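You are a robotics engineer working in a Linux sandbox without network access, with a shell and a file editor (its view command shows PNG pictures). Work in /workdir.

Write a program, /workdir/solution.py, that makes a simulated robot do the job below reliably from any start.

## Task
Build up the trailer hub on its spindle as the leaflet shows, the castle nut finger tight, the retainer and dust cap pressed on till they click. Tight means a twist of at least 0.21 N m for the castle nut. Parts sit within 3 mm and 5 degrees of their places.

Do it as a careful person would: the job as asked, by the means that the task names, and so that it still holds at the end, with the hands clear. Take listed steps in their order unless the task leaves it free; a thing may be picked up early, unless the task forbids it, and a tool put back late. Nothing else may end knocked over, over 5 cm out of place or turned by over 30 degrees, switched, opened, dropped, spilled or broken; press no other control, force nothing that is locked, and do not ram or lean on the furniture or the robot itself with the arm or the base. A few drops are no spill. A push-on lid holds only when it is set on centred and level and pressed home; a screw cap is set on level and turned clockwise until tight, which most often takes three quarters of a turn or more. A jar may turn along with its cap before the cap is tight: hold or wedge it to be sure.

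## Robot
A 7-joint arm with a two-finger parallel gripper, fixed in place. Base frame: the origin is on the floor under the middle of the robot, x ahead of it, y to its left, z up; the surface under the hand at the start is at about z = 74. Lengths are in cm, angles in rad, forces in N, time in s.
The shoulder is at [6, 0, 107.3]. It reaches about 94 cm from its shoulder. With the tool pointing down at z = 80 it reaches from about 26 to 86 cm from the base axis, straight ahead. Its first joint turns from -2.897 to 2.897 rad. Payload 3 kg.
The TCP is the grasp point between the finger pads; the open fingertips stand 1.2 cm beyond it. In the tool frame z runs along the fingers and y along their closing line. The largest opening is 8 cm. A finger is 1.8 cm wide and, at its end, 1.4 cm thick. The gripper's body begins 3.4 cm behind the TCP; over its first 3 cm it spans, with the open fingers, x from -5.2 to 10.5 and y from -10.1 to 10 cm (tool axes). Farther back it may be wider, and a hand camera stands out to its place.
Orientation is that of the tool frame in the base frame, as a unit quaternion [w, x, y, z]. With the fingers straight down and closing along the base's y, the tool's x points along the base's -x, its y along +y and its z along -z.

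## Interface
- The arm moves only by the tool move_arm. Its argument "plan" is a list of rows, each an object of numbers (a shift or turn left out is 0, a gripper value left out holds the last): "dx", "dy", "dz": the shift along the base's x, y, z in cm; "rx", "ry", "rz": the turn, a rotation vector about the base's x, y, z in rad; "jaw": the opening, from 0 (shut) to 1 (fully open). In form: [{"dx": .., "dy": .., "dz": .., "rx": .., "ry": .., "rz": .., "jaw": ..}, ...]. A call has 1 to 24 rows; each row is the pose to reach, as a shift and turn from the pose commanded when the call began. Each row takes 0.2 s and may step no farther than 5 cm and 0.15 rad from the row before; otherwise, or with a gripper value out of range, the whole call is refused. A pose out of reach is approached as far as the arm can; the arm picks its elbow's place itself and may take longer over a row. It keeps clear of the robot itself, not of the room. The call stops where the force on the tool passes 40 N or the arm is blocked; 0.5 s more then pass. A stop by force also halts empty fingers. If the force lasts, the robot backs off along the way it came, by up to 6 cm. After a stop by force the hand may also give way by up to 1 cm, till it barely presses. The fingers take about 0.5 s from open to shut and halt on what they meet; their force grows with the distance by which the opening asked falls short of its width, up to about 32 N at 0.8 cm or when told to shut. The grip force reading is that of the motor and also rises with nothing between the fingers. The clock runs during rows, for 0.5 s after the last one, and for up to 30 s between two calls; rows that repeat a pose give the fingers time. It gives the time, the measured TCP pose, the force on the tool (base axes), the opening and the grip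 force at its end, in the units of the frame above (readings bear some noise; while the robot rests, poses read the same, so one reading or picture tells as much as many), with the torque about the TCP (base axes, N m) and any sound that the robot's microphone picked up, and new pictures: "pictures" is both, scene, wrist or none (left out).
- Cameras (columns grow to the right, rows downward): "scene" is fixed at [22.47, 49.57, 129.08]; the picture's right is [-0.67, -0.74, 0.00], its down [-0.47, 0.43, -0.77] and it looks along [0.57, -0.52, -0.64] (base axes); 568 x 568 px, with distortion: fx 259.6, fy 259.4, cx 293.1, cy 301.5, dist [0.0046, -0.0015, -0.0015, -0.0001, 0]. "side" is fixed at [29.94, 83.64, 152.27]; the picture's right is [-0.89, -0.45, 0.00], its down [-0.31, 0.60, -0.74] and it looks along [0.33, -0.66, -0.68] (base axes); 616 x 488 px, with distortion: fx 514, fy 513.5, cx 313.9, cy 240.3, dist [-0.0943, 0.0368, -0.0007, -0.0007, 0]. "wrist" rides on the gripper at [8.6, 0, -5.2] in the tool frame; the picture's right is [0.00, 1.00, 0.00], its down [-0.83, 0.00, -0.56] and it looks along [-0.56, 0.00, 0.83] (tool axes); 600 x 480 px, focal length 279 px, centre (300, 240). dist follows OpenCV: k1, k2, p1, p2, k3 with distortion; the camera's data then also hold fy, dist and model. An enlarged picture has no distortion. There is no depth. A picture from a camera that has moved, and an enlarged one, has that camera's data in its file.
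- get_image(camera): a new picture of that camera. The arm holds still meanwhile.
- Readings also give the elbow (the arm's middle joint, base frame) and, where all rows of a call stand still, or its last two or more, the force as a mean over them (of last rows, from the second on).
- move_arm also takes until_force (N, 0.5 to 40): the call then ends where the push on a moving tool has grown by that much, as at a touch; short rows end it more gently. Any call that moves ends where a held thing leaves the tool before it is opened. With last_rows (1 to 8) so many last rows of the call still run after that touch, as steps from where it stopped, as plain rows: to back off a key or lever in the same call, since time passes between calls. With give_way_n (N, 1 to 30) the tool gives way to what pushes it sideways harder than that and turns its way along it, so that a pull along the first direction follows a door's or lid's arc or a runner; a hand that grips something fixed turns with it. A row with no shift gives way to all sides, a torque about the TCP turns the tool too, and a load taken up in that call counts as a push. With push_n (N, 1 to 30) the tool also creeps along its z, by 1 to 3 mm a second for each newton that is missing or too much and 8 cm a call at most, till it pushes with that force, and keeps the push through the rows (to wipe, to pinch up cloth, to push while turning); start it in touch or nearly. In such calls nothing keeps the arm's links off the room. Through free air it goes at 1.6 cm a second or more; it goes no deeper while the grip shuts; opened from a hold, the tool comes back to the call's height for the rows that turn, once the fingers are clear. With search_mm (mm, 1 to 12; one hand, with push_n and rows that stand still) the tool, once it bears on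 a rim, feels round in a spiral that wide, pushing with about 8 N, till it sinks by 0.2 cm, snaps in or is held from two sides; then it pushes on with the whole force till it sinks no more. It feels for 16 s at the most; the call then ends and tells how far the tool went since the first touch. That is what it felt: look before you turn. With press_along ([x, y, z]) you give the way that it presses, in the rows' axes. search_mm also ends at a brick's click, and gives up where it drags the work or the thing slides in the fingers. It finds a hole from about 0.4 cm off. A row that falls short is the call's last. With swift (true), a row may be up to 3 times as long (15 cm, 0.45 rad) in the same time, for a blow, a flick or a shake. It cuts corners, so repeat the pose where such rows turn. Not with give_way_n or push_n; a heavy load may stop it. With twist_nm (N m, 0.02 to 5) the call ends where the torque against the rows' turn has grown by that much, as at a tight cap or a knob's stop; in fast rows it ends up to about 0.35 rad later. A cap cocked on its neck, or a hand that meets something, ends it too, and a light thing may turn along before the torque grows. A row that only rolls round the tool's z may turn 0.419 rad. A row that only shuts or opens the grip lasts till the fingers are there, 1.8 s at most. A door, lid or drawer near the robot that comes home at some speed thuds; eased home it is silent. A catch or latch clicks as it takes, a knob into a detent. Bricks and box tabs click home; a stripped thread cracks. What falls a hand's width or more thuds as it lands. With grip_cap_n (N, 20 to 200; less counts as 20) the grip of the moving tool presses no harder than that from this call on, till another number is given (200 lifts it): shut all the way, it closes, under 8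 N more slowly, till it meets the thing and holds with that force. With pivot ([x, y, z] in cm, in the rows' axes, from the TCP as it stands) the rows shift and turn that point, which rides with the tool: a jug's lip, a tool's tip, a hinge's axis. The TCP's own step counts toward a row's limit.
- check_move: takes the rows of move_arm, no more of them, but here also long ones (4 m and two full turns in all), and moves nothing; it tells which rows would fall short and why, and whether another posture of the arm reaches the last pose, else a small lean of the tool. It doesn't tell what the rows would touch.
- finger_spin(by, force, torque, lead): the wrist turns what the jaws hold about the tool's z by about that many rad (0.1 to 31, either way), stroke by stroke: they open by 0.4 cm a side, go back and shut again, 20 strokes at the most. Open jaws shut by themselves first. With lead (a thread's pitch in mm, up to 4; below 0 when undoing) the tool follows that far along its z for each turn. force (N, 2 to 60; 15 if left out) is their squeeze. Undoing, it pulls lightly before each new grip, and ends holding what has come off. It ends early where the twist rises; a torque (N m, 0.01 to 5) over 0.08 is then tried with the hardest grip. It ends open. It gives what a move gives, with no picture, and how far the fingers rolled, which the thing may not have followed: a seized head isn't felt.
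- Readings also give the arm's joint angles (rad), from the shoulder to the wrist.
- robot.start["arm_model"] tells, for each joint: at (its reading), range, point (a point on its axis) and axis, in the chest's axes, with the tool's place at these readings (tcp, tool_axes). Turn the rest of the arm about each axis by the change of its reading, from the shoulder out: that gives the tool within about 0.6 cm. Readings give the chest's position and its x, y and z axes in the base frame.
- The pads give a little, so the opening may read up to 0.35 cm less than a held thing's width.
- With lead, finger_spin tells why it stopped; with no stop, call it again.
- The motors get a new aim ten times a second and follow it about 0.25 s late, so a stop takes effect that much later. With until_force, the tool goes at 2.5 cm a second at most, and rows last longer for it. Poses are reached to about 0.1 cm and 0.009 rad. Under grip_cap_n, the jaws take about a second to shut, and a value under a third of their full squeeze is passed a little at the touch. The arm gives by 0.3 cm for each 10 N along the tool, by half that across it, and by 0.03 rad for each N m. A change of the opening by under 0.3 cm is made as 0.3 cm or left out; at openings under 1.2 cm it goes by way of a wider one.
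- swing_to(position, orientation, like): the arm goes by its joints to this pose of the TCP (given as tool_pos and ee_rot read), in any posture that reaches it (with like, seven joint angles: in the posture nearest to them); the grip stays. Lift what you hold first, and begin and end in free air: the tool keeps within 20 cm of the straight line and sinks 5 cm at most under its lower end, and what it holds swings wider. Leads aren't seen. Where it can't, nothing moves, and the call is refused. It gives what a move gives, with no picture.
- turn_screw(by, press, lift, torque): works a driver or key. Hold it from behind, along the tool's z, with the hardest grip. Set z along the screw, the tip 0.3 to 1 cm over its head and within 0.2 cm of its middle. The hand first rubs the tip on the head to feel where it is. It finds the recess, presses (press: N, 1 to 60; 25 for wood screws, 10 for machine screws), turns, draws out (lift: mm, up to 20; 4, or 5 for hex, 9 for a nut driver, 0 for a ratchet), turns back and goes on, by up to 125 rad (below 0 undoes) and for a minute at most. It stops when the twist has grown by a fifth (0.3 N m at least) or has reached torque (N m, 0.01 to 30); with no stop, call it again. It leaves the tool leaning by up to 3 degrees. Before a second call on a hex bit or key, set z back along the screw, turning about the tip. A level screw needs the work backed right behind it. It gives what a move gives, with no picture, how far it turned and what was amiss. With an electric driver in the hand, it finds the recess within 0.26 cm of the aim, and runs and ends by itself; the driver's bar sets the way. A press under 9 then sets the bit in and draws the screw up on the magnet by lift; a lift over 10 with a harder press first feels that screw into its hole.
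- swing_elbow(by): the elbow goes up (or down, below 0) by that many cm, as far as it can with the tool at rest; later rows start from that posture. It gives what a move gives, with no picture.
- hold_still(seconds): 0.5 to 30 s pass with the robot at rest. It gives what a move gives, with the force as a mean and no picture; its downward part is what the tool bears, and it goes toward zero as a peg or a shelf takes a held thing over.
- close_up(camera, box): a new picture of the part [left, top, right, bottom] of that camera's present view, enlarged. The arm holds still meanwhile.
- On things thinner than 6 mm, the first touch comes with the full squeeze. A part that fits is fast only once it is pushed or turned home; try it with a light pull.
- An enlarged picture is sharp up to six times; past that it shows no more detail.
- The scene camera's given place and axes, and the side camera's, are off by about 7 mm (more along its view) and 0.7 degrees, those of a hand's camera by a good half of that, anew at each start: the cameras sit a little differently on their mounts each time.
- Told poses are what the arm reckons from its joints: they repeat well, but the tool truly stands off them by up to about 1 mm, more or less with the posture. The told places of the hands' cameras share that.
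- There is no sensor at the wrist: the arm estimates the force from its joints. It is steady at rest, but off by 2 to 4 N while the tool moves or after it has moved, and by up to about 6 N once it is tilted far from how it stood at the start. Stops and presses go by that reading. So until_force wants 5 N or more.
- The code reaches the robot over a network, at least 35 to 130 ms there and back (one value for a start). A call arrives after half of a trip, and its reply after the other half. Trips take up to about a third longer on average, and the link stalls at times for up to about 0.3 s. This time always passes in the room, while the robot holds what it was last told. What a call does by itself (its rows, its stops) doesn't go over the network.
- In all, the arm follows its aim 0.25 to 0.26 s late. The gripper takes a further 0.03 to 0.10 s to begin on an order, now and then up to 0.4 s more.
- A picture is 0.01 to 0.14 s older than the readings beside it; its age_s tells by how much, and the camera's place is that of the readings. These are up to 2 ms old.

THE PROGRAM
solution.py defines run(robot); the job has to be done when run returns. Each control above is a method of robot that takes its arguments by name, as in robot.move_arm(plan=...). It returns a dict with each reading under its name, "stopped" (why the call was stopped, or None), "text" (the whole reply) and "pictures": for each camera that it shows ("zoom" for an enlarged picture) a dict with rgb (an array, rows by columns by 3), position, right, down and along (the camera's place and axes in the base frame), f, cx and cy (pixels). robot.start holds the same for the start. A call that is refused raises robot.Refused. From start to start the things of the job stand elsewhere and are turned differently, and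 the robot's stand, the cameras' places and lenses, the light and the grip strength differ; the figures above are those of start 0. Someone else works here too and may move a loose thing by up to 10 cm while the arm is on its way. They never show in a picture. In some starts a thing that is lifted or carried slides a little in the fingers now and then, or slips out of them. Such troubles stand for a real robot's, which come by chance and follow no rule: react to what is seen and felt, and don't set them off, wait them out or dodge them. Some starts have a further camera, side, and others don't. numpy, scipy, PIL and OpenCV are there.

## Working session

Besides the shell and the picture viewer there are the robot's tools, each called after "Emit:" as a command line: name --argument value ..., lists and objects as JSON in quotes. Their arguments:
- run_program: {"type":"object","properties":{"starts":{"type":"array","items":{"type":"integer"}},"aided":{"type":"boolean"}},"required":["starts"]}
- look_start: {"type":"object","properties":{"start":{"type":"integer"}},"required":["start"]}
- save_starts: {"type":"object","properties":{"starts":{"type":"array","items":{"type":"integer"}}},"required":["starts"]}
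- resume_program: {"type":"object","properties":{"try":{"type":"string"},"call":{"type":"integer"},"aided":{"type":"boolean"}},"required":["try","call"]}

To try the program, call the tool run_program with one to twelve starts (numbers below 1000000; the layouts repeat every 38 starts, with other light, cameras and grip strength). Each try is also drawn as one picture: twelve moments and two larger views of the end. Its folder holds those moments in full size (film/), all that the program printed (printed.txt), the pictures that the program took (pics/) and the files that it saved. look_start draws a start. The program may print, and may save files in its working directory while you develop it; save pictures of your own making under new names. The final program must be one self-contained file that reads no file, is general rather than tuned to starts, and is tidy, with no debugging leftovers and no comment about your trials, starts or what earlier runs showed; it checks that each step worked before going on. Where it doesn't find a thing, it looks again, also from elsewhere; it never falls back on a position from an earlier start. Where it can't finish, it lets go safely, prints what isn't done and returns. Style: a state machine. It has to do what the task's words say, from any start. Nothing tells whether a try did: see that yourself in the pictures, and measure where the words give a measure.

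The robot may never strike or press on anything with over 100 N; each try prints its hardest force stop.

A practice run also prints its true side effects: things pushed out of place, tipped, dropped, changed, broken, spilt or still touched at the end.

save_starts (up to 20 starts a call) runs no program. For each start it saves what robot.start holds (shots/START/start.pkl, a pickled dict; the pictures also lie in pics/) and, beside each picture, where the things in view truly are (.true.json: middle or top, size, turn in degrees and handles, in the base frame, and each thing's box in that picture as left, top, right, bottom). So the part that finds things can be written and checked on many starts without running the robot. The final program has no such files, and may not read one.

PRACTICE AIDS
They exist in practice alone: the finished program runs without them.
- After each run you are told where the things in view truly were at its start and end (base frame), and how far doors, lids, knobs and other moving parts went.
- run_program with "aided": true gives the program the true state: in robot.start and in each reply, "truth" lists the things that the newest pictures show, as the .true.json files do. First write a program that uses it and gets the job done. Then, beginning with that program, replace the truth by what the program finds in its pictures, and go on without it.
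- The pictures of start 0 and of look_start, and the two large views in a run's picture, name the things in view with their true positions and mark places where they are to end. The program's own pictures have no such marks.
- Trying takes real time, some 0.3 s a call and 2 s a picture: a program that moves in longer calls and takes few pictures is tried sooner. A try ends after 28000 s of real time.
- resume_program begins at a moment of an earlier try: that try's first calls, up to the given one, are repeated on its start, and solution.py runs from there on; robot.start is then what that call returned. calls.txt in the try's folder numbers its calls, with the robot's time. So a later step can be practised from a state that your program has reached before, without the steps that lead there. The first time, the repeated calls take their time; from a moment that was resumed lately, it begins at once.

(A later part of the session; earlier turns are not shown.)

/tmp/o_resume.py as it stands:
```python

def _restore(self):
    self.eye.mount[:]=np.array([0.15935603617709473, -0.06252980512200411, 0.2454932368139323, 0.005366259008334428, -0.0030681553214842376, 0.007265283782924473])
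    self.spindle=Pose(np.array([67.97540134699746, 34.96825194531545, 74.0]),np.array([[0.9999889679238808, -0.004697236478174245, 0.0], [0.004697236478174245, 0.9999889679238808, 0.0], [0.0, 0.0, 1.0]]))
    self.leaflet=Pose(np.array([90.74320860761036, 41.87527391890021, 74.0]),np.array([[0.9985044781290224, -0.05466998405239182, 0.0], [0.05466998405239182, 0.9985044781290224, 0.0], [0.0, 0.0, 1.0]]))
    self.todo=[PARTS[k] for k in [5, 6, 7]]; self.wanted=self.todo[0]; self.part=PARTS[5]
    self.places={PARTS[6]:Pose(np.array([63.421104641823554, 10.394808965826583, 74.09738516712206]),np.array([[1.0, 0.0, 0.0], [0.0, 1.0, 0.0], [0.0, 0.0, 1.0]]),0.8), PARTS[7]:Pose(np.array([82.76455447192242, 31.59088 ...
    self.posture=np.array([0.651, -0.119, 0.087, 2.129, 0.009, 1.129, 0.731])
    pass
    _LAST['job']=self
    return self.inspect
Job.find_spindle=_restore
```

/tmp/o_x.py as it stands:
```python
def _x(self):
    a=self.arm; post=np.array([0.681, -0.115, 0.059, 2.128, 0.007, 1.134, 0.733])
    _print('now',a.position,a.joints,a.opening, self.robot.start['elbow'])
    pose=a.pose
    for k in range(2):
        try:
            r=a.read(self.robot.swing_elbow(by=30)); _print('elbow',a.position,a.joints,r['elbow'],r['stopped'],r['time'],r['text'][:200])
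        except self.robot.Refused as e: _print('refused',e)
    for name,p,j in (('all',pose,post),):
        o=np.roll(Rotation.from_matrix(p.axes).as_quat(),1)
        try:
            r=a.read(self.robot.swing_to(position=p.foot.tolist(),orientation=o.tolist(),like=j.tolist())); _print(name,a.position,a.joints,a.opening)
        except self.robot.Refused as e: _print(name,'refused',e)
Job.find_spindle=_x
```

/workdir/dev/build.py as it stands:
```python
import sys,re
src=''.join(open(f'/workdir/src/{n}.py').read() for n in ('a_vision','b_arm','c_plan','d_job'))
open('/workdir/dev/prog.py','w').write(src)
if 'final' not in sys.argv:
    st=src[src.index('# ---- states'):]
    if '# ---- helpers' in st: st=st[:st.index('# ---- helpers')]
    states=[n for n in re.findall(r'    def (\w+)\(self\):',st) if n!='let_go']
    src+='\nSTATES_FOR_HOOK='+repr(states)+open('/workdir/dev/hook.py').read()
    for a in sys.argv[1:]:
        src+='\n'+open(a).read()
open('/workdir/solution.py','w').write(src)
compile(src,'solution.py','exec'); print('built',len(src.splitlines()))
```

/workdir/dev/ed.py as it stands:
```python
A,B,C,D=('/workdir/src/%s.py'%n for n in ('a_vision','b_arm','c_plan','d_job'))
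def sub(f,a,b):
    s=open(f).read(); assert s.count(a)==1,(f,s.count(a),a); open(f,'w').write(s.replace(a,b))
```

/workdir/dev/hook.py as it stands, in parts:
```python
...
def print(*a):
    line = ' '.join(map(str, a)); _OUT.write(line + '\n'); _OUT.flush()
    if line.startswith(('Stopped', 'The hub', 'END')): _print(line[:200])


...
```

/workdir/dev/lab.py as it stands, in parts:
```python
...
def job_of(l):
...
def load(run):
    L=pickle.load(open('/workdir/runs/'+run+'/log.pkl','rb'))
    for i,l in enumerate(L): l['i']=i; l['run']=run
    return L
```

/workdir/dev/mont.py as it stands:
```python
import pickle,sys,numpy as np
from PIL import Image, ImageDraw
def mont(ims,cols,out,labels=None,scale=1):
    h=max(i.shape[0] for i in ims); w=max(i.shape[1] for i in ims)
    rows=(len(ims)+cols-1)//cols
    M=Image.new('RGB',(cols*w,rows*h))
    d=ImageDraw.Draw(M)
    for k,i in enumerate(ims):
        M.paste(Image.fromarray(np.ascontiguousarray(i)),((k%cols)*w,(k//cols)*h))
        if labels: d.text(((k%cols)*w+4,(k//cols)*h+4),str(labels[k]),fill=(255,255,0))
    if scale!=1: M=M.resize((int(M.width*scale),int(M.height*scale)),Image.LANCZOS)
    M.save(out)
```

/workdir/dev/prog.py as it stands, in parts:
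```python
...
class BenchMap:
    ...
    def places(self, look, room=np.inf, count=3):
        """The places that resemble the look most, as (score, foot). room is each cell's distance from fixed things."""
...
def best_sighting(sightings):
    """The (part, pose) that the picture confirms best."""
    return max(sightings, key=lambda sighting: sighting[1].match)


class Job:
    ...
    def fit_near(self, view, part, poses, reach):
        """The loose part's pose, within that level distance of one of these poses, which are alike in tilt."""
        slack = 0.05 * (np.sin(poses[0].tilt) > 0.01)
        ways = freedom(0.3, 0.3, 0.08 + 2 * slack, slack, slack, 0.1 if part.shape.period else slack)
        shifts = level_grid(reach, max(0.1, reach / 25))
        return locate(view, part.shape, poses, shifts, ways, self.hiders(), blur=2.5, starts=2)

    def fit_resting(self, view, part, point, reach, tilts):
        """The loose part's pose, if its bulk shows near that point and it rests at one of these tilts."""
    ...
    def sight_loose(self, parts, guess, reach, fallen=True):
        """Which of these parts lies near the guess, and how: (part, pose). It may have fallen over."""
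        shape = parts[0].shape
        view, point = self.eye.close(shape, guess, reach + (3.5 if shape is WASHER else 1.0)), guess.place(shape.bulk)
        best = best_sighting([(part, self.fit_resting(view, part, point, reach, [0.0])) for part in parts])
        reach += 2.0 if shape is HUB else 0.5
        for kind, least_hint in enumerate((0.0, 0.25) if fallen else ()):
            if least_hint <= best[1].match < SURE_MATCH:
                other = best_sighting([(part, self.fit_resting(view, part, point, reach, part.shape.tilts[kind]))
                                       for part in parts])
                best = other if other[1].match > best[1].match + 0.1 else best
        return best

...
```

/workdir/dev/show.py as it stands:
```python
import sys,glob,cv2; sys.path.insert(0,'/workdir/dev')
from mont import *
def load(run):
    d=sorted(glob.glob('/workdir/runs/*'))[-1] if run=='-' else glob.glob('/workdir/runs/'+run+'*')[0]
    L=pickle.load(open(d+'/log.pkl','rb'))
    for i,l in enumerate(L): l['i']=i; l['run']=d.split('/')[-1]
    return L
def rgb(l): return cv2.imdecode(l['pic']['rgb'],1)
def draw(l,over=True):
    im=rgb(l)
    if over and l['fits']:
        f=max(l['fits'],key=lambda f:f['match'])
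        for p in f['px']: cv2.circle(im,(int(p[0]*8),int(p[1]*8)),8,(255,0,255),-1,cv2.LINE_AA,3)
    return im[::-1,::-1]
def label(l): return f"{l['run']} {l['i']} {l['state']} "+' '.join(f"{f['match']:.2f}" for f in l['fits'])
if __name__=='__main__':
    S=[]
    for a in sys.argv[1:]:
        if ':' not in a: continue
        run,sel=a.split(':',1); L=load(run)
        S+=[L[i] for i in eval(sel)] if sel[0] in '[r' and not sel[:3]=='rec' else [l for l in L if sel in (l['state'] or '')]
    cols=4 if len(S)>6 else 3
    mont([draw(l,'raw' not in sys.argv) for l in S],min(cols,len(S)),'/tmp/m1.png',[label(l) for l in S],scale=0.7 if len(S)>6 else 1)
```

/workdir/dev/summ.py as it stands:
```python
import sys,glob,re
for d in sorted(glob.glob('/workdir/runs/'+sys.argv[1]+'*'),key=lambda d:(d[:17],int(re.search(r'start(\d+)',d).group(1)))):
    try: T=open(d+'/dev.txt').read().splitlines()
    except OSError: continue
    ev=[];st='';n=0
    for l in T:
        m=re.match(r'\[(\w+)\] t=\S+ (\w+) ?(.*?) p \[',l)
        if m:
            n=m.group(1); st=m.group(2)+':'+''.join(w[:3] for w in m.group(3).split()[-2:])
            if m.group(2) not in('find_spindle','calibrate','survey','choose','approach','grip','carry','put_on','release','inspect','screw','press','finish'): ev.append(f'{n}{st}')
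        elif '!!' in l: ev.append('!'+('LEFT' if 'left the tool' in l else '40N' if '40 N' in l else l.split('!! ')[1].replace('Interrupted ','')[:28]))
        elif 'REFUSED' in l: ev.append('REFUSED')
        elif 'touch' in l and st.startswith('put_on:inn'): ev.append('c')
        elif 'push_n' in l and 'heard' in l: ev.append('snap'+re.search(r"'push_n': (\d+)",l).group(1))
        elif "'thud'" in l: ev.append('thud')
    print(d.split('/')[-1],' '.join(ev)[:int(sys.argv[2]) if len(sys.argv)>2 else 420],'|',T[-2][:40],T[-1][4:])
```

Emit:
run_program --starts '[458,459,476,479,480,481,485,486,487,488,489,490]'

```text
start 458: the program ran to its end; ended at 548 s after 274 calls; force stops 1, the hardest at 40 N; side effects: none; picture: runs/128_start458/film.png
truly, at the start (base frame, cm): grease seal middle [55.1, 32.2, 74.4], turned 101.0 degrees; taper bearing middle [62.5, 47.6, 74.7], turned -86.0 degrees; wheel hub middle [76.5, 46.9, 78.0], turned -140.0 degrees; taper bearing middle [70.5, 10.1, 74.8], turned 80.0 degrees; spindle washer middle [52.8, 9.9, 75.7], turned 76.0 degrees; castle nut middle [85.8, 24.8, 74.9], turned 39.0 degrees; nut retainer middle [83.3, 14.3, 74.5], turned -83.0 degrees; dust cap middle [58.4, 40.2, 75.6], turned 18.0 degrees; washer rest middle [52.8, 9.9, 74.8], turned -14.0 degrees
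truly, at the end (base frame, cm): grease seal middle [68.0, 30.0, 78.2], turned 96.0 degrees; taper bearing middle [68.0, 30.0, 79.5], turned -135.0 degrees; wheel hub middle [68.0, 30.0, 82.4], turned -154.0 degrees; taper bearing middle [68.0, 30.0, 85.0], turned 90.0 degrees; spindle washer middle [68.0, 30.0, 85.9], turned 117.0 degrees; castle nut middle [68.0, 30.0, 86.9], turned 44.0 degrees; nut retainer middle [68.0, 30.0, 88.0], turned -68.0 degrees; dust cap middle [68.0, 30.0, 87.4], turned 66.0 degrees; leaflet middle [99.6, 31.5, 87.3], turned -90.0 degrees; washer rest middle [52.8, 9.9, 74.8], turned -14.0 degrees
The hub is built up.
END t 548.2 calls 274 pictures 71 cpu 55

start 459: the program ran to its end; ended at 788 s after 390 calls; force stops 0; side effects: none; picture: runs/128_start459/film.png
truly, at the start (base frame, cm): grease seal middle [26.3, 52.5, 74.4], turned 145.0 degrees; taper bearing middle [45.5, 38.4, 74.7], turned -41.0 degrees; wheel hub middle [42.9, 67.7, 78.0], turned 139.0 degrees; taper bearing middle [61.6, 29.0, 74.8], turned 113.0 degrees; spindle washer middle [78.9, 23.4, 75.7], turned 103.0 degrees; castle nut middle [80.2, 47.1, 74.9], turned -51.0 degrees; nut retainer middle [53.2, 33.1, 74.5], turned -17.0 degrees; dust cap middle [70.0, 35.1, 75.6], turned -154.0 degrees
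truly, at the end (base frame, cm): grease seal middle [58.7, 44.5, 78.2], turned 125.0 degrees; taper bearing middle [58.7, 44.5, 79.5], turned -45.0 degrees; wheel hub middle [58.7, 44.5, 82.4], turned 130.0 degrees; taper bearing middle [58.7, 44.6, 85.0], turned 79.0 degrees; spindle washer middle [58.7, 44.6, 85.9], turned 127.0 degrees; castle nut middle [58.7, 44.5, 86.9], turned -63.0 degrees; nut retainer middle [58.7, 44.5, 88.0], turned -42.0 degrees; dust cap middle [58.7, 44.5, 87.4], turned 36.0 degrees; leaflet middle [82.2, 67.3, 87.3], turned -44.0 degrees
The hub is built up.
END t 788.1 calls 390 pictures 102 cpu 134

start 476: the program ran to its end; ended at 714 s after 366 calls; force stops 0; side effects: none; picture: runs/128_start476/film.png
truly, at the start (base frame, cm): grease seal middle [70.9, 11.2, 74.4], turned 114.0 degrees; taper bearing middle [67.5, 51.5, 74.7], turned 140.0 degrees; wheel hub middle [74.8, 35.0, 78.0], turned 43.0 degrees; taper bearing middle [58.6, 6.7, 74.8], turned 105.0 degrees; spindle washer middle [66.0, -6.8, 75.7], turned 107.0 degrees; castle nut middle [53.1, -7.8, 74.9], turned 135.0 degrees; nut retainer middle [73.9, 1.4, 74.5], turned -93.0 degrees; dust cap middle [92.0, 4.8, 75.6], turned 86.0 degrees
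truly, at the end (base frame, cm): grease seal middle [68.0, 25.0, 78.2], turned 76.0 degrees; taper bearing middle [68.0, 25.0, 79.5], turned -157.0 degrees; wheel hub middle [68.0, 25.0, 82.4], turned 23.0 degrees; taper bearing middle [68.0, 25.0, 85.0], turned 113.0 degrees; spindle washer middle [68.1, 25.0, 85.9], turned 116.0 degrees; castle nut middle [68.0, 25.0, 86.9], turned 96.0 degrees; nut retainer middle [68.0, 25.0, 88.0], turned -73.0 degrees; dust cap middle [68.0, 25.0, 87.4], turned 56.0 degrees; leaflet middle [98.5, 33.9, 87.3], turned -98.0 degrees
The hub is built up.
END t 714.3 calls 366 pictures 102 cpu 95

start 479: the program ran to its end; ended at 549 s after 279 calls; force stops 0; side effects: none; picture: runs/128_start479/film.png
truly, at the start (base frame, cm): grease seal middle [49.9, 25.4, 74.4], turned 87.0 degrees; taper bearing middle [58.5, 48.8, 74.7], turned 111.0 degrees; wheel hub middle [72.8, 38.4, 78.0], turned -168.0 degrees; taper bearing middle [67.7, -1.2, 74.8], turned 60.0 degrees; spindle washer middle [49.1, -0.1, 75.7], turned 52.0 degrees; castle nut middle [49.9, 16.4, 74.9], turned 165.0 degrees; nut retainer middle [78.7, 14.8, 74.5], turned 67.0 degrees; dust cap middle [72.0, 22.3, 75.6], turned -113.0 degrees
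truly, at the end (base frame, cm): grease seal middle [63.0, 20.0, 78.2], turned 84.0 degrees; taper bearing middle [63.0, 20.0, 79.5], turned 45.0 degrees; wheel hub middle [63.1, 20.0, 82.4], turned -160.0 degrees; taper bearing middle [63.0, 20.0, 85.0], turned 77.0 degrees; spindle washer middle [63.0, 20.0, 85.9], turned 110.0 degrees; castle nut middle [63.0, 20.0, 86.9], turned 158.0 degrees; nut retainer middle [63.0, 20.0, 88.0], turned 95.0 degrees; dust cap middle [63.1, 20.0, 87.4], turned -70.0 degrees; leaflet middle [93.1, 12.1, 87.3], turned -90.0 degrees; washer rest middle [49.1, -0.1, 74.8], turned -38.0 degrees
The hub is built up.
END t 549.3 calls 279 pictures 75 cpu 50

start 480: the program ran to its end; ended at 546 s after 278 calls; force stops 0; side effects: none; picture: runs/128_start480/film.png
truly, at the start (base frame, cm): grease seal middle [30.9, 48.3, 74.4], turned 81.0 degrees; taper bearing middle [72.7, 45.6, 74.7], turned -60.0 degrees; wheel hub middle [57.9, 55.4, 78.0], turned 155.0 degrees; taper bearing middle [76.1, 21.4, 74.8], turned 108.0 degrees; spindle washer middle [66.9, 13.7, 75.7], turned 114.0 degrees; castle nut middle [58.6, 23.8, 74.9], turned -93.0 degrees; nut retainer middle [85.5, 13.1, 74.5], turned 2.0 degrees; dust cap middle [51.5, 41.1, 75.6], turned 110.0 degrees
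truly, at the end (base frame, cm): grease seal middle [65.8, 37.5, 78.2], turned 93.0 degrees; taper bearing middle [65.8, 37.5, 79.5], turned 112.0 degrees; wheel hub middle [65.8, 37.5, 82.4], turned 122.0 degrees; taper bearing middle [65.7, 37.5, 85.0], turned 124.0 degrees; spindle washer middle [65.8, 37.5, 85.9], turned 123.0 degrees; castle nut middle [65.8, 37.5, 86.9], turned -131.0 degrees; nut retainer middle [65.8, 37.5, 88.0], turned 22.0 degrees; dust cap middle [65.8, 37.5, 87.4], turned 131.0 degrees; leaflet middle [93.6, 54.9, 87.3], turned -48.0 degrees; washer rest middle [66.9, 13.7, 74.8], turned 24.0 degrees
The hub is built up.
END t 546.1 calls 278 pictures 73 cpu 46

start 481: the program ran to its end; ended at 669 s after 307 calls; force stops 0; side effects: none; picture: runs/128_start481/film.png
truly, at the start (base frame, cm): grease seal middle [37.2, 49.9, 74.4], turned 16.0 degrees; taper bearing middle [32.7, 66.1, 74.7], turned 28.0 degrees; wheel hub middle [38.6, 80.7, 78.0], turned 155.0 degrees; taper bearing middle [59.7, 38.8, 74.8], turned 98.0 degrees; spindle washer middle [70.3, 30.6, 75.7], turned 140.0 degrees; castle nut middle [43.1, 44.4, 74.9], turned -171.0 degrees; nut retainer middle [62.1, 55.0, 74.5], turned -69.0 degrees; dust cap middle [50.7, 68.1, 75.6], turned 68.0 degrees
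truly, at the end (base frame, cm): grease seal middle [51.6, 51.6, 78.2], turned 59.0 degrees; taper bearing middle [51.6, 51.6, 79.5], turned 5.0 degrees; wheel hub middle [51.7, 51.6, 82.4], turned 137.0 degrees; taper bearing middle [51.6, 51.6, 85.0], turned -2.0 degrees; spindle washer middle [51.6, 51.6, 85.9], turned 141.0 degrees; castle nut middle [51.6, 51.6, 86.9], turned -124.0 degrees; nut retainer middle [51.6, 51.6, 88.0], turned 149.0 degrees; dust cap middle [51.7, 51.6, 87.5], turned -135.0 degrees; leaflet middle [75.3, 71.5, 87.3], turned -43.0 degrees
The hub is built up.
END t 669.1 calls 307 pictures 82 cpu 246

start 485: the program ran to its end; ended at 626 s after 313 calls; force stops 0; side effects: none; picture: runs/128_start485/film.png
truly, at the start (base frame, cm): grease seal middle [59.3, 51.4, 74.4], turned -107.0 degrees; taper bearing middle [90.7, 24.1, 74.7], turned 152.0 degrees; wheel hub middle [58.6, 29.4, 78.0], turned 12.0 degrees; taper bearing middle [65.8, 14.9, 74.8], turned 128.0 degrees; spindle washer middle [57.0, 1.3, 75.7], turned 59.0 degrees; castle nut middle [77.2, 13.5, 74.9], turned -178.0 degrees; nut retainer middle [85.0, 31.2, 74.5], turned -113.0 degrees; dust cap middle [73.0, 40.9, 75.6], turned 15.0 degrees
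truly, at the end (base frame, cm): grease seal middle [73.0, 25.0, 78.2], turned -124.0 degrees; taper bearing middle [73.0, 25.0, 79.5], turned 0.0 degrees; wheel hub middle [72.9, 25.0, 82.4], turned 21.0 degrees; taper bearing middle [72.9, 25.0, 85.0], turned 64.0 degrees; spindle washer middle [73.0, 25.1, 85.9], turned 112.0 degrees; castle nut middle [73.0, 25.0, 86.9], turned 97.0 degrees; nut retainer middle [73.0, 25.0, 88.0], turned -85.0 degrees; dust cap middle [72.9, 25.0, 87.4], turned 95.0 degrees; leaflet middle [105.6, 31.6, 87.3], turned -89.0 degrees
The hub is built up.
END t 626.2 calls 313 pictures 77 cpu 52

start 486: the program crashed; ended at 398 s after 146 calls; force stops 1, the hardest at 40 N; side effects: none; picture: runs/128_start486/film.png
truly, at the start (base frame, cm): grease seal middle [51.5, 28.8, 74.4], turned 27.0 degrees; taper bearing middle [65.3, 48.5, 74.7], turned -43.0 degrees; wheel hub middle [46.1, 57.2, 78.0], turned -114.0 degrees; taper bearing middle [74.7, 17.4, 74.8], turned 72.0 degrees; spindle washer middle [74.7, 8.9, 75.7], turned 83.0 degrees; castle nut middle [60.1, 38.7, 74.9], turned -126.0 degrees; nut retainer middle [63.4, 10.4, 74.5], turned 173.0 degrees; dust cap middle [82.9, 31.5, 75.6], turned -156.0 degrees
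truly, at the end (base frame, cm): grease seal middle [68.0, 35.0, 78.2], turned 23.0 degrees; taper bearing middle [68.0, 35.0, 79.5], turned -67.0 degrees; wheel hub middle [63.5, 40.9, 79.0], turned -141.0 degrees; taper bearing middle [74.7, 17.4, 74.8], turned 72.0 degrees; spindle washer middle [74.7, 8.9, 75.7], turned 83.0 degrees; castle nut middle [48.8, 32.6, 74.9], turned -66.0 degrees; nut retainer middle [63.4, 10.4, 74.5], turned 173.0 degrees; dust cap middle [82.9, 31.5, 75.6], turned -156.0 degrees
END t 389.7 calls 146 pictures 58 cpu 811
Traceback (most recent call last):
  File "solution.py", line 1104, in run
    state = state()
  File "solution.py", line 1812, in state
    return f(self)
  File "solution.py", line 1388, in survey
    hints = self.look_from(viewpoint)
  File "solution.py", line 1277, in look_from
    return self.update_places(chart)
           ~~~~~~~~~~~~~~~~~~^^^^^^^
  File "solution.py", line 1262, in update_places
    part, pose = self.sight_loose(unseen, guess, 2.0 if look == "hub" else 1.2, fallen)
                 ~~~~~~~~~~~~~~~~^^^^^^^^^^^^^^^^^^^^^^^^^^^^^^^^^^^^^^^^^^^^^^^^^^^^^^
  File "solution.py", line 1225, in sight_loose
    view, point = self.eye.close(shape, guess, reach + (3.5 if shape is WASHER else 1.0)), guess.place(shape.bulk)
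                  ~~~~~~~~~~~~~~^^^^^^^^^^^^^^^^^^^^^^^^^^^^^^^^^^^^^^^^^^^^^^^^^^^^^^^^^
  File "solution.py", line 733, in close
    reply = self.arm.robot.close_up(camera="wrist", box=[int(v) for v in (*corner, *(corner + box))])
  File "solution.py", line 1746, in call
    if _tm.process_time() > CPU_GUARD: raise SystemError('cpu guard')
                                       ^^^^^^^^^^^^^^^^^^^^^^^^^^^^^^
SystemError: cpu guard

During handling of the above exception, another exception occurred:

Traceback (most recent call last):
  File "solution.py", line 1829, in run
    job.run()
    ~~~~~~~^^
  File "solution.py", line 1109, in run
    self.stop(reason)
    ~~~~~~~~~^^^^^^^^
  File "solution.py", line 1702, in stop
    self.let_go()
    ~~~~~~~~~~~^^
  File "solution.py", line 1680, in let_go
    arm.jaws(self.part.width + 2.3)
    ~~~~~~~~^^^^^^^^^^^^^^^^^^^^^^^
  File "solution.py", line 596, in jaws
    if not self.read(self.robot.move_arm(plan=plan), self.aim)["stopped"]:
                     ~~~~~~~~~~~~~~~~~~~^^^^^^^^^^^
  File "solution.py", line 1746, in call
    if _tm.process_time() > CPU_GUARD: raise SystemError('cpu guard')
                                       ^^^^^^^^^^^^^^^^^^^^^^^^^^^^^^
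SystemError: cpu guard

start 487: the program ran to its end; ended at 556 s after 278 calls; force stops 0; side effects: none; picture: runs/128_start487/film.png
truly, at the start (base frame, cm): grease seal middle [52.2, 22.0, 74.4], turned 21.0 degrees; taper bearing middle [78.8, 32.6, 74.7], turned 88.0 degrees; wheel hub middle [65.8, 47.0, 78.0], turned -166.0 degrees; taper bearing middle [56.4, 6.8, 74.8], turned 69.0 degrees; spindle washer middle [75.5, 9.8, 75.7], turned 108.0 degrees; castle nut middle [59.6, -11.9, 74.9], turned -141.0 degrees; nut retainer middle [80.9, 19.2, 74.5], turned 4.0 degrees; dust cap middle [75.7, -3.7, 75.6], turned 135.0 degrees
truly, at the end (base frame, cm): grease seal middle [68.0, 25.0, 78.2], turned 9.0 degrees; taper bearing middle [68.0, 25.0, 79.5], turned 113.0 degrees; wheel hub middle [68.1, 25.0, 82.4], turned -157.0 degrees; taper bearing middle [68.0, 25.0, 85.0], turned 87.0 degrees; spindle washer middle [68.0, 25.0, 85.9], turned 115.0 degrees; castle nut middle [68.0, 25.0, 86.9], turned -140.0 degrees; nut retainer middle [68.0, 25.0, 88.0], turned -115.0 degrees; dust cap middle [68.1, 25.0, 87.4], turned 160.0 degrees; washer rest middle [75.5, 9.8, 74.8], turned 18.0 degrees; leaflet middle [98.2, 16.2, 87.3], turned -95.0 degrees
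The hub is built up.
END t 555.8 calls 278 pictures 73 cpu 47

start 488: the program ran to its end; ended at 597 s after 295 calls; force stops 0; side effects: none; picture: runs/128_start488/film.png
truly, at the start (base frame, cm): grease seal middle [69.3, 15.0, 74.4], turned 150.0 degrees; taper bearing middle [59.7, 63.0, 74.7], turned -155.0 degrees; wheel hub middle [70.0, 48.8, 78.0], turned -31.0 degrees; taper bearing middle [56.4, 13.5, 74.8], turned 64.0 degrees; spindle washer middle [53.3, 4.2, 75.7], turned 124.0 degrees; castle nut middle [77.1, -4.2, 74.9], turned 104.0 degrees; nut retainer middle [53.6, 25.0, 74.5], turned 85.0 degrees; dust cap middle [84.0, 5.6, 75.6], turned -12.0 degrees; washer rest middle [53.3, 4.2, 74.8], turned 34.0 degrees
truly, at the end (base frame, cm): grease seal middle [63.0, 30.0, 78.2], turned 173.0 degrees; taper bearing middle [63.0, 30.0, 79.5], turned 157.0 degrees; wheel hub middle [63.0, 30.0, 82.4], turned -62.0 degrees; taper bearing middle [63.0, 30.0, 85.0], turned 73.0 degrees; spindle washer middle [63.0, 30.0, 85.9], turned 118.0 degrees; castle nut middle [63.0, 30.0, 86.9], turned 104.0 degrees; nut retainer middle [63.0, 30.0, 88.0], turned 84.0 degrees; dust cap middle [63.0, 30.0, 87.4], turned -19.0 degrees; leaflet middle [91.6, 35.7, 87.3], turned -89.0 degrees; washer rest middle [53.3, 4.2, 74.8], turned 34.0 degrees
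The hub is built up.
END t 597.2 calls 295 pictures 81 cpu 77

start 489: the program ran to its end; ended at 654 s after 299 calls; force stops 0; side effects: none; picture: runs/128_start489/film.png
truly, at the start (base frame, cm): grease seal middle [47.0, 16.1, 74.4], turned -59.0 degrees; taper bearing middle [52.4, 37.4, 74.7], turned 151.0 degrees; wheel hub middle [73.1, 46.1, 78.0], turned -154.0 degrees; taper bearing middle [52.7, 2.3, 74.8], turned 62.0 degrees; spindle washer middle [43.6, -1.5, 75.7], turned 103.0 degrees; castle nut middle [70.5, 3.0, 74.9], turned 65.0 degrees; nut retainer middle [56.9, -6.2, 74.5], turned -142.0 degrees; dust cap middle [74.4, 16.0, 75.6], turned -126.0 degrees; washer rest middle [43.6, -1.5, 74.8], turned 13.0 degrees
truly, at the end (base frame, cm): grease seal middle [63.0, 20.0, 78.2], turned -59.0 degrees; taper bearing middle [63.0, 20.0, 79.5], turned 135.0 degrees; wheel hub middle [63.0, 20.0, 82.4], turned -161.0 degrees; taper bearing middle [63.0, 20.0, 85.0], turned 73.0 degrees; spindle washer middle [62.9, 20.0, 85.9], turned 111.0 degrees; castle nut middle [63.0, 20.0, 86.9], turned 97.0 degrees; nut retainer middle [63.0, 20.0, 88.0], turned -116.0 degrees; dust cap middle [63.0, 20.0, 87.4], turned -49.0 degrees; leaflet middle [95.2, 26.5, 87.3], turned -93.0 degrees
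The hub is built up.
END t 653.7 calls 299 pictures 84 cpu 239

start 490: the program ran to its end; ended at 532 s after 250 calls; force stops 0; side effects: none; picture: runs/128_start490/film.png
truly, at the start (base frame, cm): grease seal middle [48.3, 66.1, 74.4], turned -113.0 degrees; taper bearing middle [46.6, 54.3, 74.7], turned -132.0 degrees; wheel hub middle [33.3, 41.8, 78.0], turned -142.0 degrees; taper bearing middle [66.5, 30.5, 74.8], turned 108.0 degrees; spindle washer middle [68.4, 16.9, 75.7], turned 137.0 degrees; castle nut middle [73.2, 52.0, 74.9], turned 45.0 degrees; nut retainer middle [78.4, 32.3, 74.5], turned -97.0 degrees; dust cap middle [43.7, 27.8, 75.6], turned -44.0 degrees
truly, at the end (base frame, cm): grease seal middle [58.7, 44.6, 78.2], turned -127.0 degrees; taper bearing middle [58.7, 44.5, 79.5], turned -135.0 degrees; wheel hub middle [58.7, 44.6, 82.4], turned -140.0 degrees; taper bearing middle [58.7, 44.6, 85.0], turned 69.0 degrees; spindle washer middle [58.6, 44.5, 85.9], turned 132.0 degrees; castle nut middle [58.7, 44.5, 86.9], turned -2.0 degrees; nut retainer middle [58.7, 44.5, 88.0], turned -80.0 degrees; dust cap middle [58.7, 44.6, 87.4], turned -40.0 degrees; leaflet middle [77.6, 73.3, 87.3], turned -45.0 degrees
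The hub is built up.
END t 532.3 calls 250 pictures 67 cpu 48
```

```bash
cd /workdir; python dev/summ.py 128 330; echo; grep -n -B6 -A3 "40 N" runs/128_start458/dev.txt | cut -c1-220 | head -24; echo; n=$(grep -n "approach wheel" runs/128_start486/dev.txt | head -1 | cut -d: -f1); tail -n +$n runs/128_start486/dev.txt | cut -c1-200 | head -70
```

```text
128_start458 16find_leaflet:gresea 93set_down:casnut 114set_down:whehub snap20 snap30 | The hub is built up. t 548.2 calls 274 pictures 71 cpu 55
128_start459 16find_leaflet:gresea !LEFT 109recover:outbea 168set_down:duscap !LEFT 170recover:duscap 189set_down:casnut snap20 262set_down:duscap 288set_down:duscap thud !LEFT 312recover:duscap 330set_down:duscap 355set_down:duscap snap20 | The hub is built up. t 788.1 calls 390 pictures 102 cpu 134
128_start476 16find_leaflet:gresea 70set_down:innbea !LEFT 94recover:innbea c c 139set_down:whehub thud !LEFT 232recover:casnut 257set_down:casnut snap20 329set_down:duscap snap30 | The hub is built up. t 714.3 calls 366 pictures 102 cpu 95
128_start479 16find_leaflet:gresea c 91set_down:nutret 113set_down:duscap snap30 !the part isn't there 249recover:duscap snap30 | The hub is built up. t 549.3 calls 279 pictures 75 cpu 50
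128_start480 16find_leaflet:gresea !the part isn't there 39recover:gresea 78set_down:innbea c 219set_down:nutret snap20 snap10 | The hub is built up. t 546.1 calls 278 pictures 73 cpu 46
128_start481 16find_leaflet:gresea c 95set_down:casnut 117set_down:nutret 140set_down:whehub !the part isn't there 181recover:outbea snap20 snap10 | The hub is built up. t 669.1 calls 307 pictures 82 cpu 246
128_start485 17find_leaflet:gresea 66set_down:innbea c 115set_down:outbea 137set_down:casnut 159set_down:nutret snap20 snap20 | The hub is built up. t 626.2 calls 313 pictures 77 cpu 52
128_start486 16find_leaflet:gresea 88set_down:casnut thud !LEFT 111recover:whehub |     fallen[57] HUB [65.34 37.9  78.18] t t 389.7 calls 146 pictures 58 cpu 811
128_start487 16find_leaflet:gresea 64set_down:innbea c 110set_down:spiwas !the part isn't there 197recover:casnut snap30 snap20 | The hub is built up. t 555.8 calls 278 pictures 73 cpu 47
128_start488 16find_leaflet:gresea 71set_down:innbea 117set_down:nutret 139set_down:whehub snap20 snap30 | The hub is built up. t 597.2 calls 295 pictures 81 cpu 77
128_start489 16find_leaflet:gresea c 97set_down:duscap thud !LEFT 99recover:duscap 114set_down:whehub !LEFT 116recover:whehub !LEFT 203recover:casnut thud !LEFT 219recover:casnut snap30 snap20 | The hub is built up. t 653.7 calls 299 pictures 84 cpu 239
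128_start490 21find_leaflet:gresea c 94set_down:casnut snap30 snap10 | The hub is built up. t 532.3 calls 250 pictures 67 cpu 48

94-    grasp roll 0.00 tilt -0.00 shift [0.   0.   1.05] cost 0.0 direct True twist 0.0 q [ 0.25  0.64 -0.1   1.8   0.1   0.7  -0.07]
95-[153] t=243.3 grip outer bearing p [70.42 10.15 82.8 ] op 6.41
96-    fit[46] WIDE_END_UP [70.54 10.03 73.95] tilt 0.0 m 0.92 
97-[159] t=253.7 carry outer bearing p [70.5  10.   77.83] op 4.28 held [-0.01  0.    1.86] [ 0. -0. -1.]
98-    fit[47] WIDE_END_UP [68.09 29.96 90.25] tilt 0.3 m 0.91 
99-[162] t=257.1 put_on outer bearing p [68.05 29.98 92.07] op 4.28 held [-0.03 -0.04  1.82] [ 0.  0. -1.]
100:      164 move_arm {'until_force': 6} p [68.1, 29.91, 87.66] F [1.2, -0.9, -0.9] op 4.28 {'row 9: the force on the tool passed its limit at 40 N (the readings 
101-[164] t=262.2 release outer bearing p [68.1  29.91 87.66] op 4.28 held [-0.03 -0.04  1.82] [ 0.  0. -1.]
102-[166] t=264.1 inspect outer bearing p [68.1  29.92 87.66] op 6.7
103-    fit[48] WIDE_END_UP [68.06 29.9  84.2 ] tilt 0.1 m 0.99 

[99] t=144.2 approach wheel hub p [ 43.93  35.12 110.02] op 5.19
    fit[34] HUB [46.11 57.13 73.95] tilt 0.0 m 0.87 
    grasp roll 0.18 tilt -0.00 shift [0.  0.  2.3] cost 0.1 direct True twist 0.0 q [ 1.16  0.7  -0.25  1.59  0.21  0.88 -0.3 ]
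[103] t=152.4 grip wheel hub p [46.18 57.12 87.34] op 7.69
    fit[35] HUB [46.11 57.12 73.96] tilt 0.0 m 0.94 
[109] t=164.8 carry wheel hub p [46.06 57.07 82.18] op 5.7 held [0.01 0.   6.33] [-0. -0. -1.]
      111 move_arm {} p [55.77, 47.33, 96.5] F [-0.8, 1.9, 0.5] op 0.0 {'row 4: the held thing left the tool', 'heard': 'thud'}
   !! Interrupted stopped in row 4: the held thing left the tool; the commanded pose is now the measured one
[111] t=167.8 recover wheel hub p [55.77 47.33 96.5 ] op 0.0 held [0.01 0.   6.33] [-0. -0. -1.]
[112] t=168.9 survey wheel hub p [55.74 47.38 96.53] op 7.99
    fit[37] HUB [66.26 43.57 73.99] tilt 0.0 m 0.12 
    fit[38] HUB [87.95 29.23 73.98] tilt 0.0 m 0.16 
    fit[39] HUB [83.37 34.51 74.04] tilt 0.0 m 0.10 
    fit[40] HUB [66.26 43.57 74.  ] tilt 0.0 m 0.14 
    fallen[40] HUB [60.95 43.61 80.47] tilt 112.9 m 0.95 
[118] t=171.3 choose wheel hub p [ 43.98  35.01 109.92] op 7.99
[118] t=171.3 approach wheel hub p [ 43.98  35.01 109.92] op 7.99
    fit[41] HUB [61.85 42.35 74.  ] tilt 0.0 m 0.03 
    fallen[41] HUB [61.07 43.32 80.55] tilt 119.8 m 0.21 
    grasp roll -1.41 tilt -0.00 shift [ 2.32 -2.58  6.69] cost 12.3 direct False twist 0.0 q [ 0.96  0.71 -0.5   1.5   0.37  1.03  1.21]
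[122] t=215.6 survey wheel hub p [65.74 38.25 92.66] op 7.69
    fit[43] HUB [65.4  43.32 74.85] tilt 0.0 m 0.11 
    fit[44] HUB [87.96 29.26 74.  ] tilt 0.0 m 0.17 
    fit[45] HUB [83.5  34.57 73.96] tilt 0.0 m 0.11 
    fit[46] HUB [66.08 43.51 73.96] tilt 0.0 m 0.11 
    fallen[46] HUB [60.94 43.61 80.49] tilt 112.9 m 0.94 
[128] t=233.2 choose wheel hub p [ 43.96  35.13 110.02] op 7.69
[128] t=233.2 approach wheel hub p [ 43.96  35.13 110.02] op 7.69
    fit[47] HUB [59.72 44.23 73.98] tilt 0.0 m 0.05 
    fallen[47] HUB [60.59 44.21 80.4 ] tilt 119.5 m 0.26 
    fallen[47] HUB [60.59 44.21 80.4 ] tilt 119.5 m 0.26 
    grasp roll 1.73 tilt -0.00 shift [ 2.32 -2.58  6.69] cost 12.3 direct False twist 0.0 q [ 0.78  0.67 -0.27  1.5   0.19  1.   -1.84]
[131] t=278.1 survey wheel hub p [65.78 38.31 92.59] op 7.69
    fit[49] HUB [66.34 43.6  73.97] tilt 0.0 m 0.09 
    fit[50] HUB [87.91 29.22 74.03] tilt 0.0 m 0.16 
    fit[51] HUB [83.41 34.61 73.97] tilt 0.0 m 0.09 
    fit[52] HUB [66.33 43.6  73.97] tilt 0.0 m 0.10 
    fallen[52] HUB [60.92 43.62 80.54] tilt 112.9 m 0.96 
[138] t=313.3 choose wheel hub p [ 43.97  35.05 109.98] op 7.69
[138] t=313.3 approach wheel hub p [ 43.97  35.05 109.98] op 7.69
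    fit[53] HUB [64.26 42.72 73.93] tilt 0.0 m 0.12 
    fallen[53] HUB [61.16 43.41 80.42] tilt 119.1 m 0.27 
    fallen[53] HUB [62.35 43.93 80.32] tilt 107.1 m 0.43 
    grasp roll 0.16 tilt -0.00 shift [ 2.32 -2.58  6.69] cost 14.5 direct False twist 0.0 q [ 0.88  0.68 -0.4   1.51  0.29  1.01 -0.32]
[141] t=357.3 survey wheel hub p [65.66 38.25 92.69] op 7.69
    fit[55] HUB [66.27 43.45 74.01] tilt 0.0 m 0.10 
    fit[56] HUB [88.17 29.13 74.01] tilt 0.0 m 0.20 
    fit[57] HUB [66.3  43.57 73.99] tilt 0.0 m 0.10 
    fallen[57] HUB [60.68 43.26 81.21] tilt 118.9 m 0.33 
    fallen[57] HUB [65.34 37.9  78.18] tilt 67.5 m 0.44 
END t 389.7 calls 146 pictures 58 cpu 811
```

View /workdir/runs/128_start486/film.png

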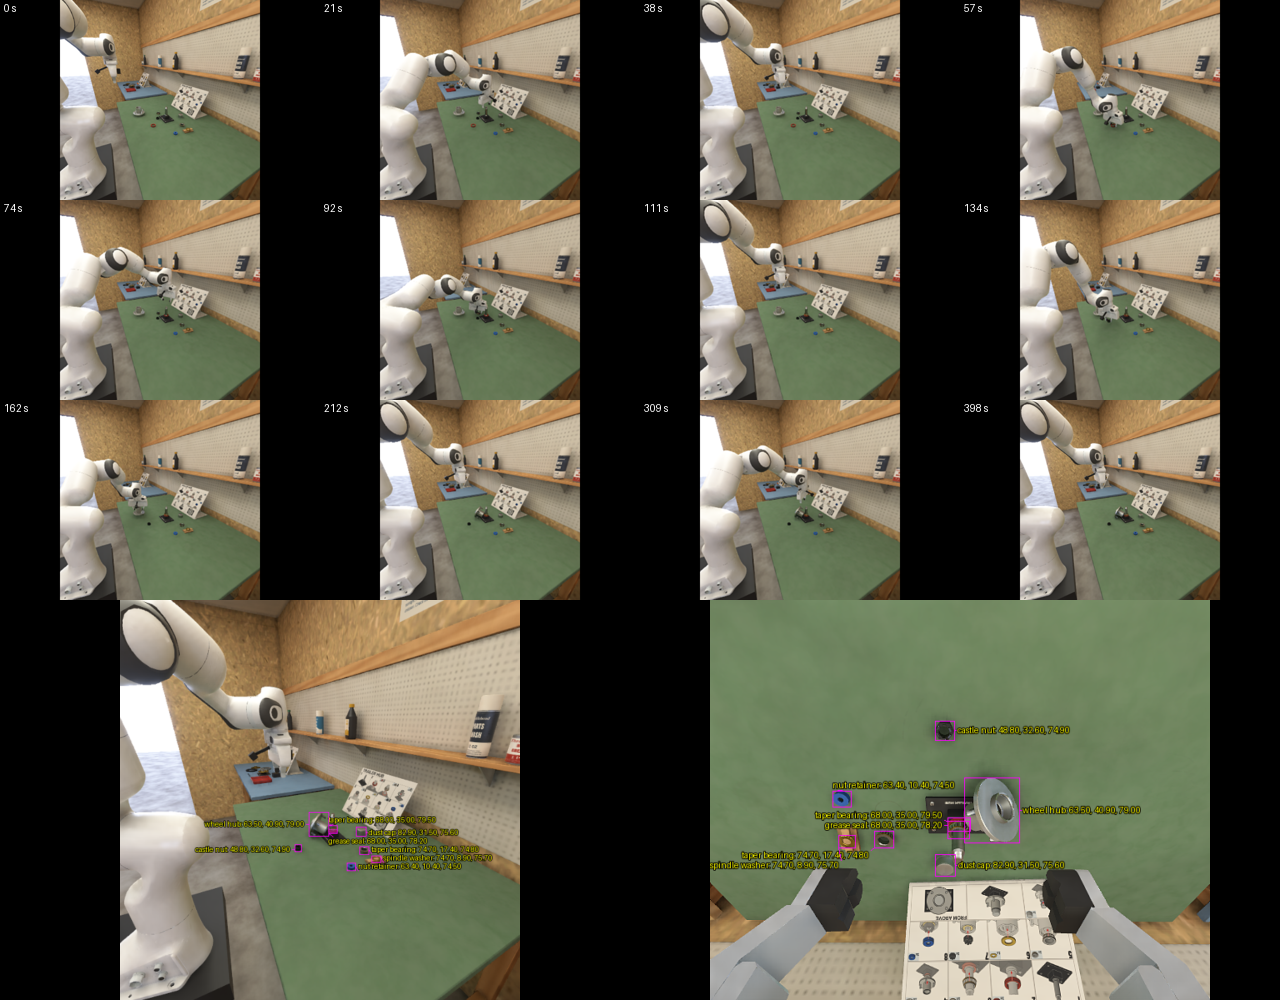

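```bash
cd /workdir; cat dev/lab.py | head -30; python dev/show.py "128_start486:[40,41,47,53]" raw
```

```text
import sys,importlib,types,time; sys.path.insert(0,'/workdir/dev')
from show import *
from prog import *
import prog
np.set_printoptions(precision=2,suppress=True,linewidth=180)
def view_of(l,mount=None):
    pic=dict(l['pic']); pic['rgb']=rgb(l)
    return View(pic,(l['mount'] if 'mount' in l else l['fits'][0]['mount']) if mount is None else mount)
def hand_of(l): return Pose(np.array(l['p'],float),Rotation.from_quat(np.roll(l['q'],-1)).as_matrix())
def overlay(v,shape,pose,hiders=(),k=1):
    im=cv2.resize(v.rgb,None,fx=k,fy=k,interpolation=cv2.INTER_CUBIC)
    for p in (v.project(pose.place(v.visible(shape,pose,hiders)[0]))+0.5)*k-0.5: cv2.circle(im,(int(p[0]*8),int(p[1]*8)),10,(0,255,255),-1,cv2.LINE_AA,3)
    return im[::-1,::-1]
def job_of(l):
    j=Job.__new__(Job); v=view_of(l)
    j.eye=types.SimpleNamespace(close=lambda *a:v,wide=lambda:v,mount=v.mount)
    h=hand_of(l); j.arm=types.SimpleNamespace(pose=h,opening=l.get('opening'),axes=h.axes,position=h.foot)
    j.failed=[]; j.tries=dict.fromkeys(PARTS,0)
    if 'spindle' in l:
        j.spindle=Pose(*l['spindle']); j.todo=[PARTS[k] for k in l['todo']]; j.part=PARTS[l['part']]
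        j.places={PARTS[k]:Pose(*p) for k,p in l['places'].items()}; j.held=l['held'] and Pose(*l['held'])
        j.leaflet=None if l["leaflet"] is None else Pose(*l["leaflet"]) if isinstance(l["leaflet"],tuple) else Pose(l["leaflet"],j.spindle.axes)
    else:
        j.spindle=Pose(np.array([0,0,74.])); j.todo=list(PARTS); j.places={}
    return j,v
KEY=['seal','bearing','hub','bearing','washer','castle','retainer','cap']
def truth_of(l,part,near):
    ts=[t for t in l['truth'] or [] if KEY[PARTS.index(part)] in t['name'] and 'rest' not in t['name']]
    return min(ts,key=lambda t:np.linalg.norm(near-t['centre'])) if ts else None
def runs(pat): return [d.split('/')[-1] for d in sorted(glob.glob('/workdir/runs/'+pat))]
```

View /tmp/m1.png

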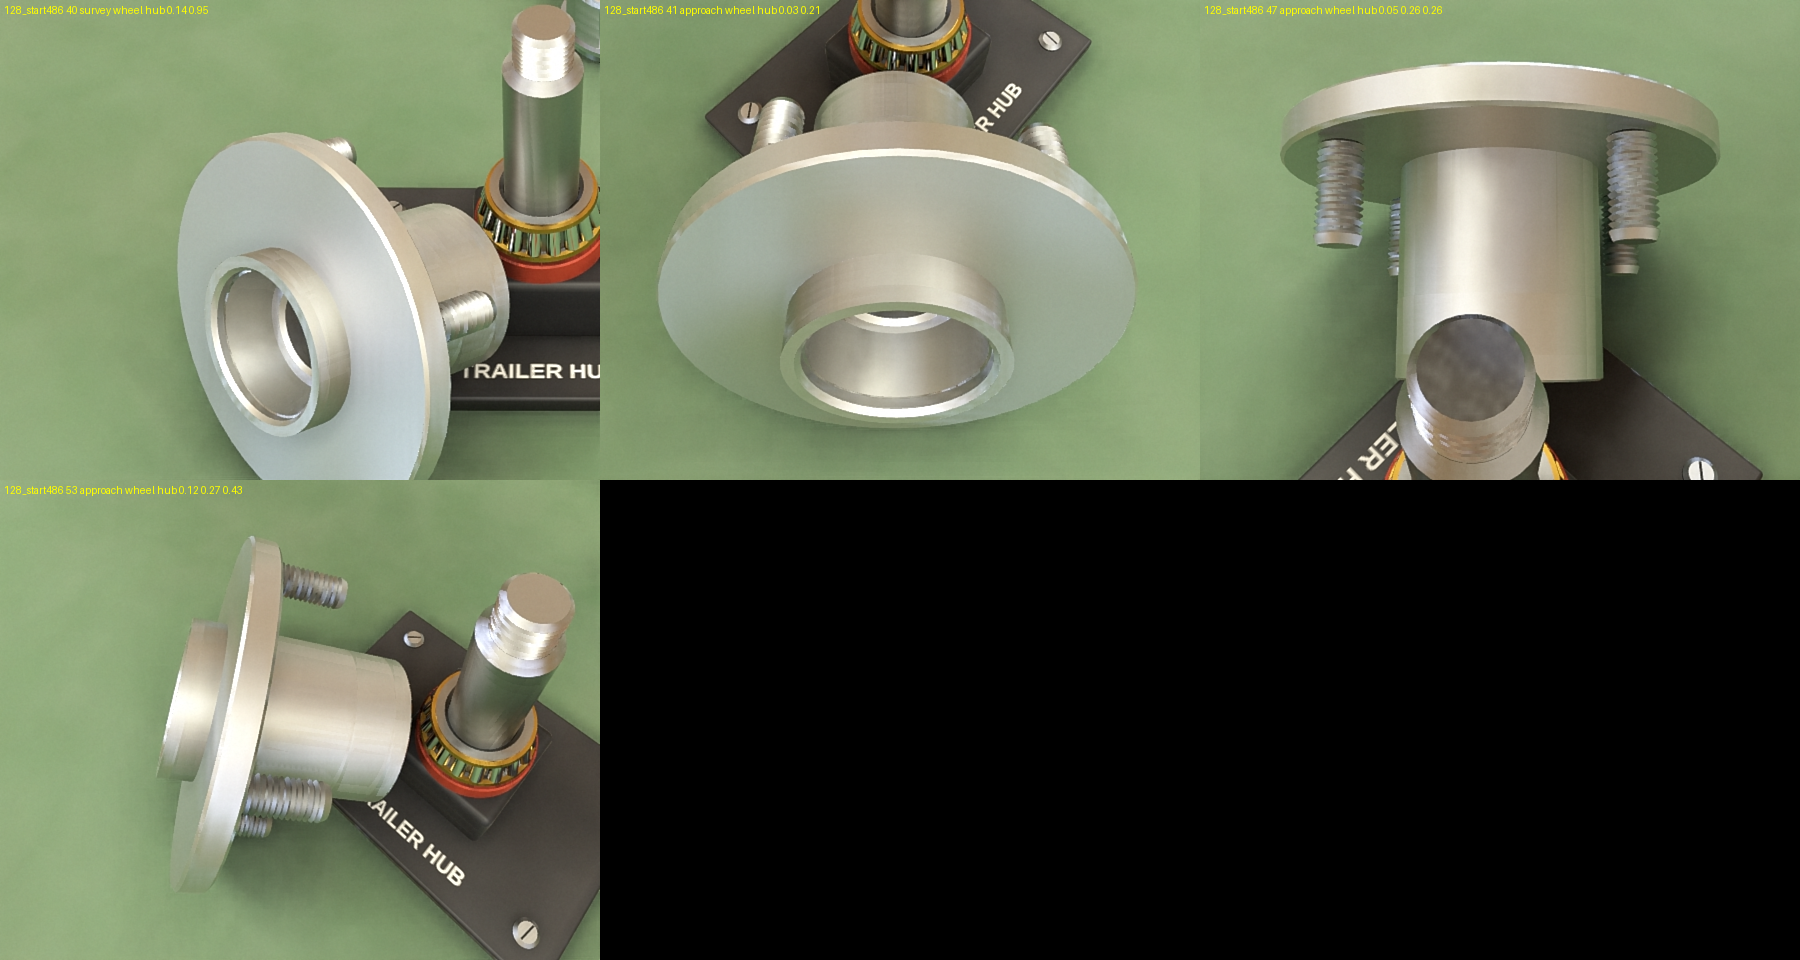

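```bash
cd /workdir; python - <<'E'
import sys; sys.path.insert(0,'dev')
from ed import *
sub(D,'''        best = best_sighting([(part, self.fit_resting(view, part, point, reach, [0.0])) for part in parts])
''','''        best = best_sighting([(part, self.fit_resting(view, part, point, reach, [0.0])) for part in parts])
        if guess.tilt > 0.1:             # propped on something, it may rest at any tilt
            best = best_sighting([best, (parts[0], self.fit_near(view, parts[0], [guess], reach))])
''')
E
python dev/build.py final; cat > /tmp/t.py <<'E'
import sys; sys.path.insert(0,'/workdir/dev')
from lab import *
import pickle
for run,idx in (('128_start486',[41,47,53]),('122_start383',[184,185,186,187,193,194])):
    L=pickle.load(open(f'/workdir/runs/{run}/log.pkl','rb'))
    for i in idx:
        l=L[i]; j,v=job_of(l); p=j.part; g=j.places[p]; t=time.time()
        f=j.fit_near(v,p,[g],1.5)
        print(run,i,p.name,'guess',g.foot,g.axis,'->',f.foot,f.axis,round(f.match,2),round(time.time()-t,1))
E
python /tmp/t.py
```

```text
built 1710
128_start486 41 wheel hub guess [60.95 43.61 80.47] [ 0.62 -0.68 -0.39] -> [60.99 43.62 80.44] [ 0.62 -0.68 -0.39] 0.93 0.3
128_start486 47 wheel hub guess [60.94 43.61 80.49] [ 0.62 -0.69 -0.39] -> [61.01 43.58 80.38] [ 0.62 -0.69 -0.39] 0.77 2.6
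128_start486 53 wheel hub guess [60.92 43.62 80.54] [ 0.62 -0.68 -0.39] -> [61.   43.59 80.48] [ 0.62 -0.68 -0.39] 0.9 0.2
122_start383 184 castle nut guess [24.01 52.91 75.38] [-0.3  -0.95 -0.01] -> [23.95 53.13 75.34] [-0.29 -0.96  0.  ] 0.94 0.2
122_start383 185 castle nut guess [23.57 51.89 75.34] [0.29 0.96 0.  ] -> [23.51 51.68 75.26] [0.29 0.96 0.  ] 0.63 4.2
122_start383 186 castle nut guess [23.88 52.92 75.26] [-0.29 -0.96 -0.  ] -> [23.92 53.14 75.32] [-0.29 -0.96  0.  ] 0.93 0.2
122_start383 187 castle nut guess [23.54 51.9  75.32] [0.29 0.96 0.  ] -> [23.51 51.66 75.24] [0.29 0.96 0.  ] 0.63 4.2
122_start383 193 castle nut guess [24.02 52.91 75.4 ] [-0.3  -0.95 -0.01] -> [23.93 53.11 75.35] [-0.29 -0.96  0.  ] 0.93 0.2
122_start383 194 castle nut guess [23.55 51.87 75.34] [0.29 0.96 0.  ] -> [23.5  51.67 75.25] [0.29 0.96 0.  ] 0.64 4.2
```

```bash
cd /workdir; printf 'CPU_GUARD=400\nJob.screw=lambda self:None\n' > /tmp/o_x.py; python dev/resume.py 128_start486 112 survey /tmp/o_x.py
```

```text
built 1850
```

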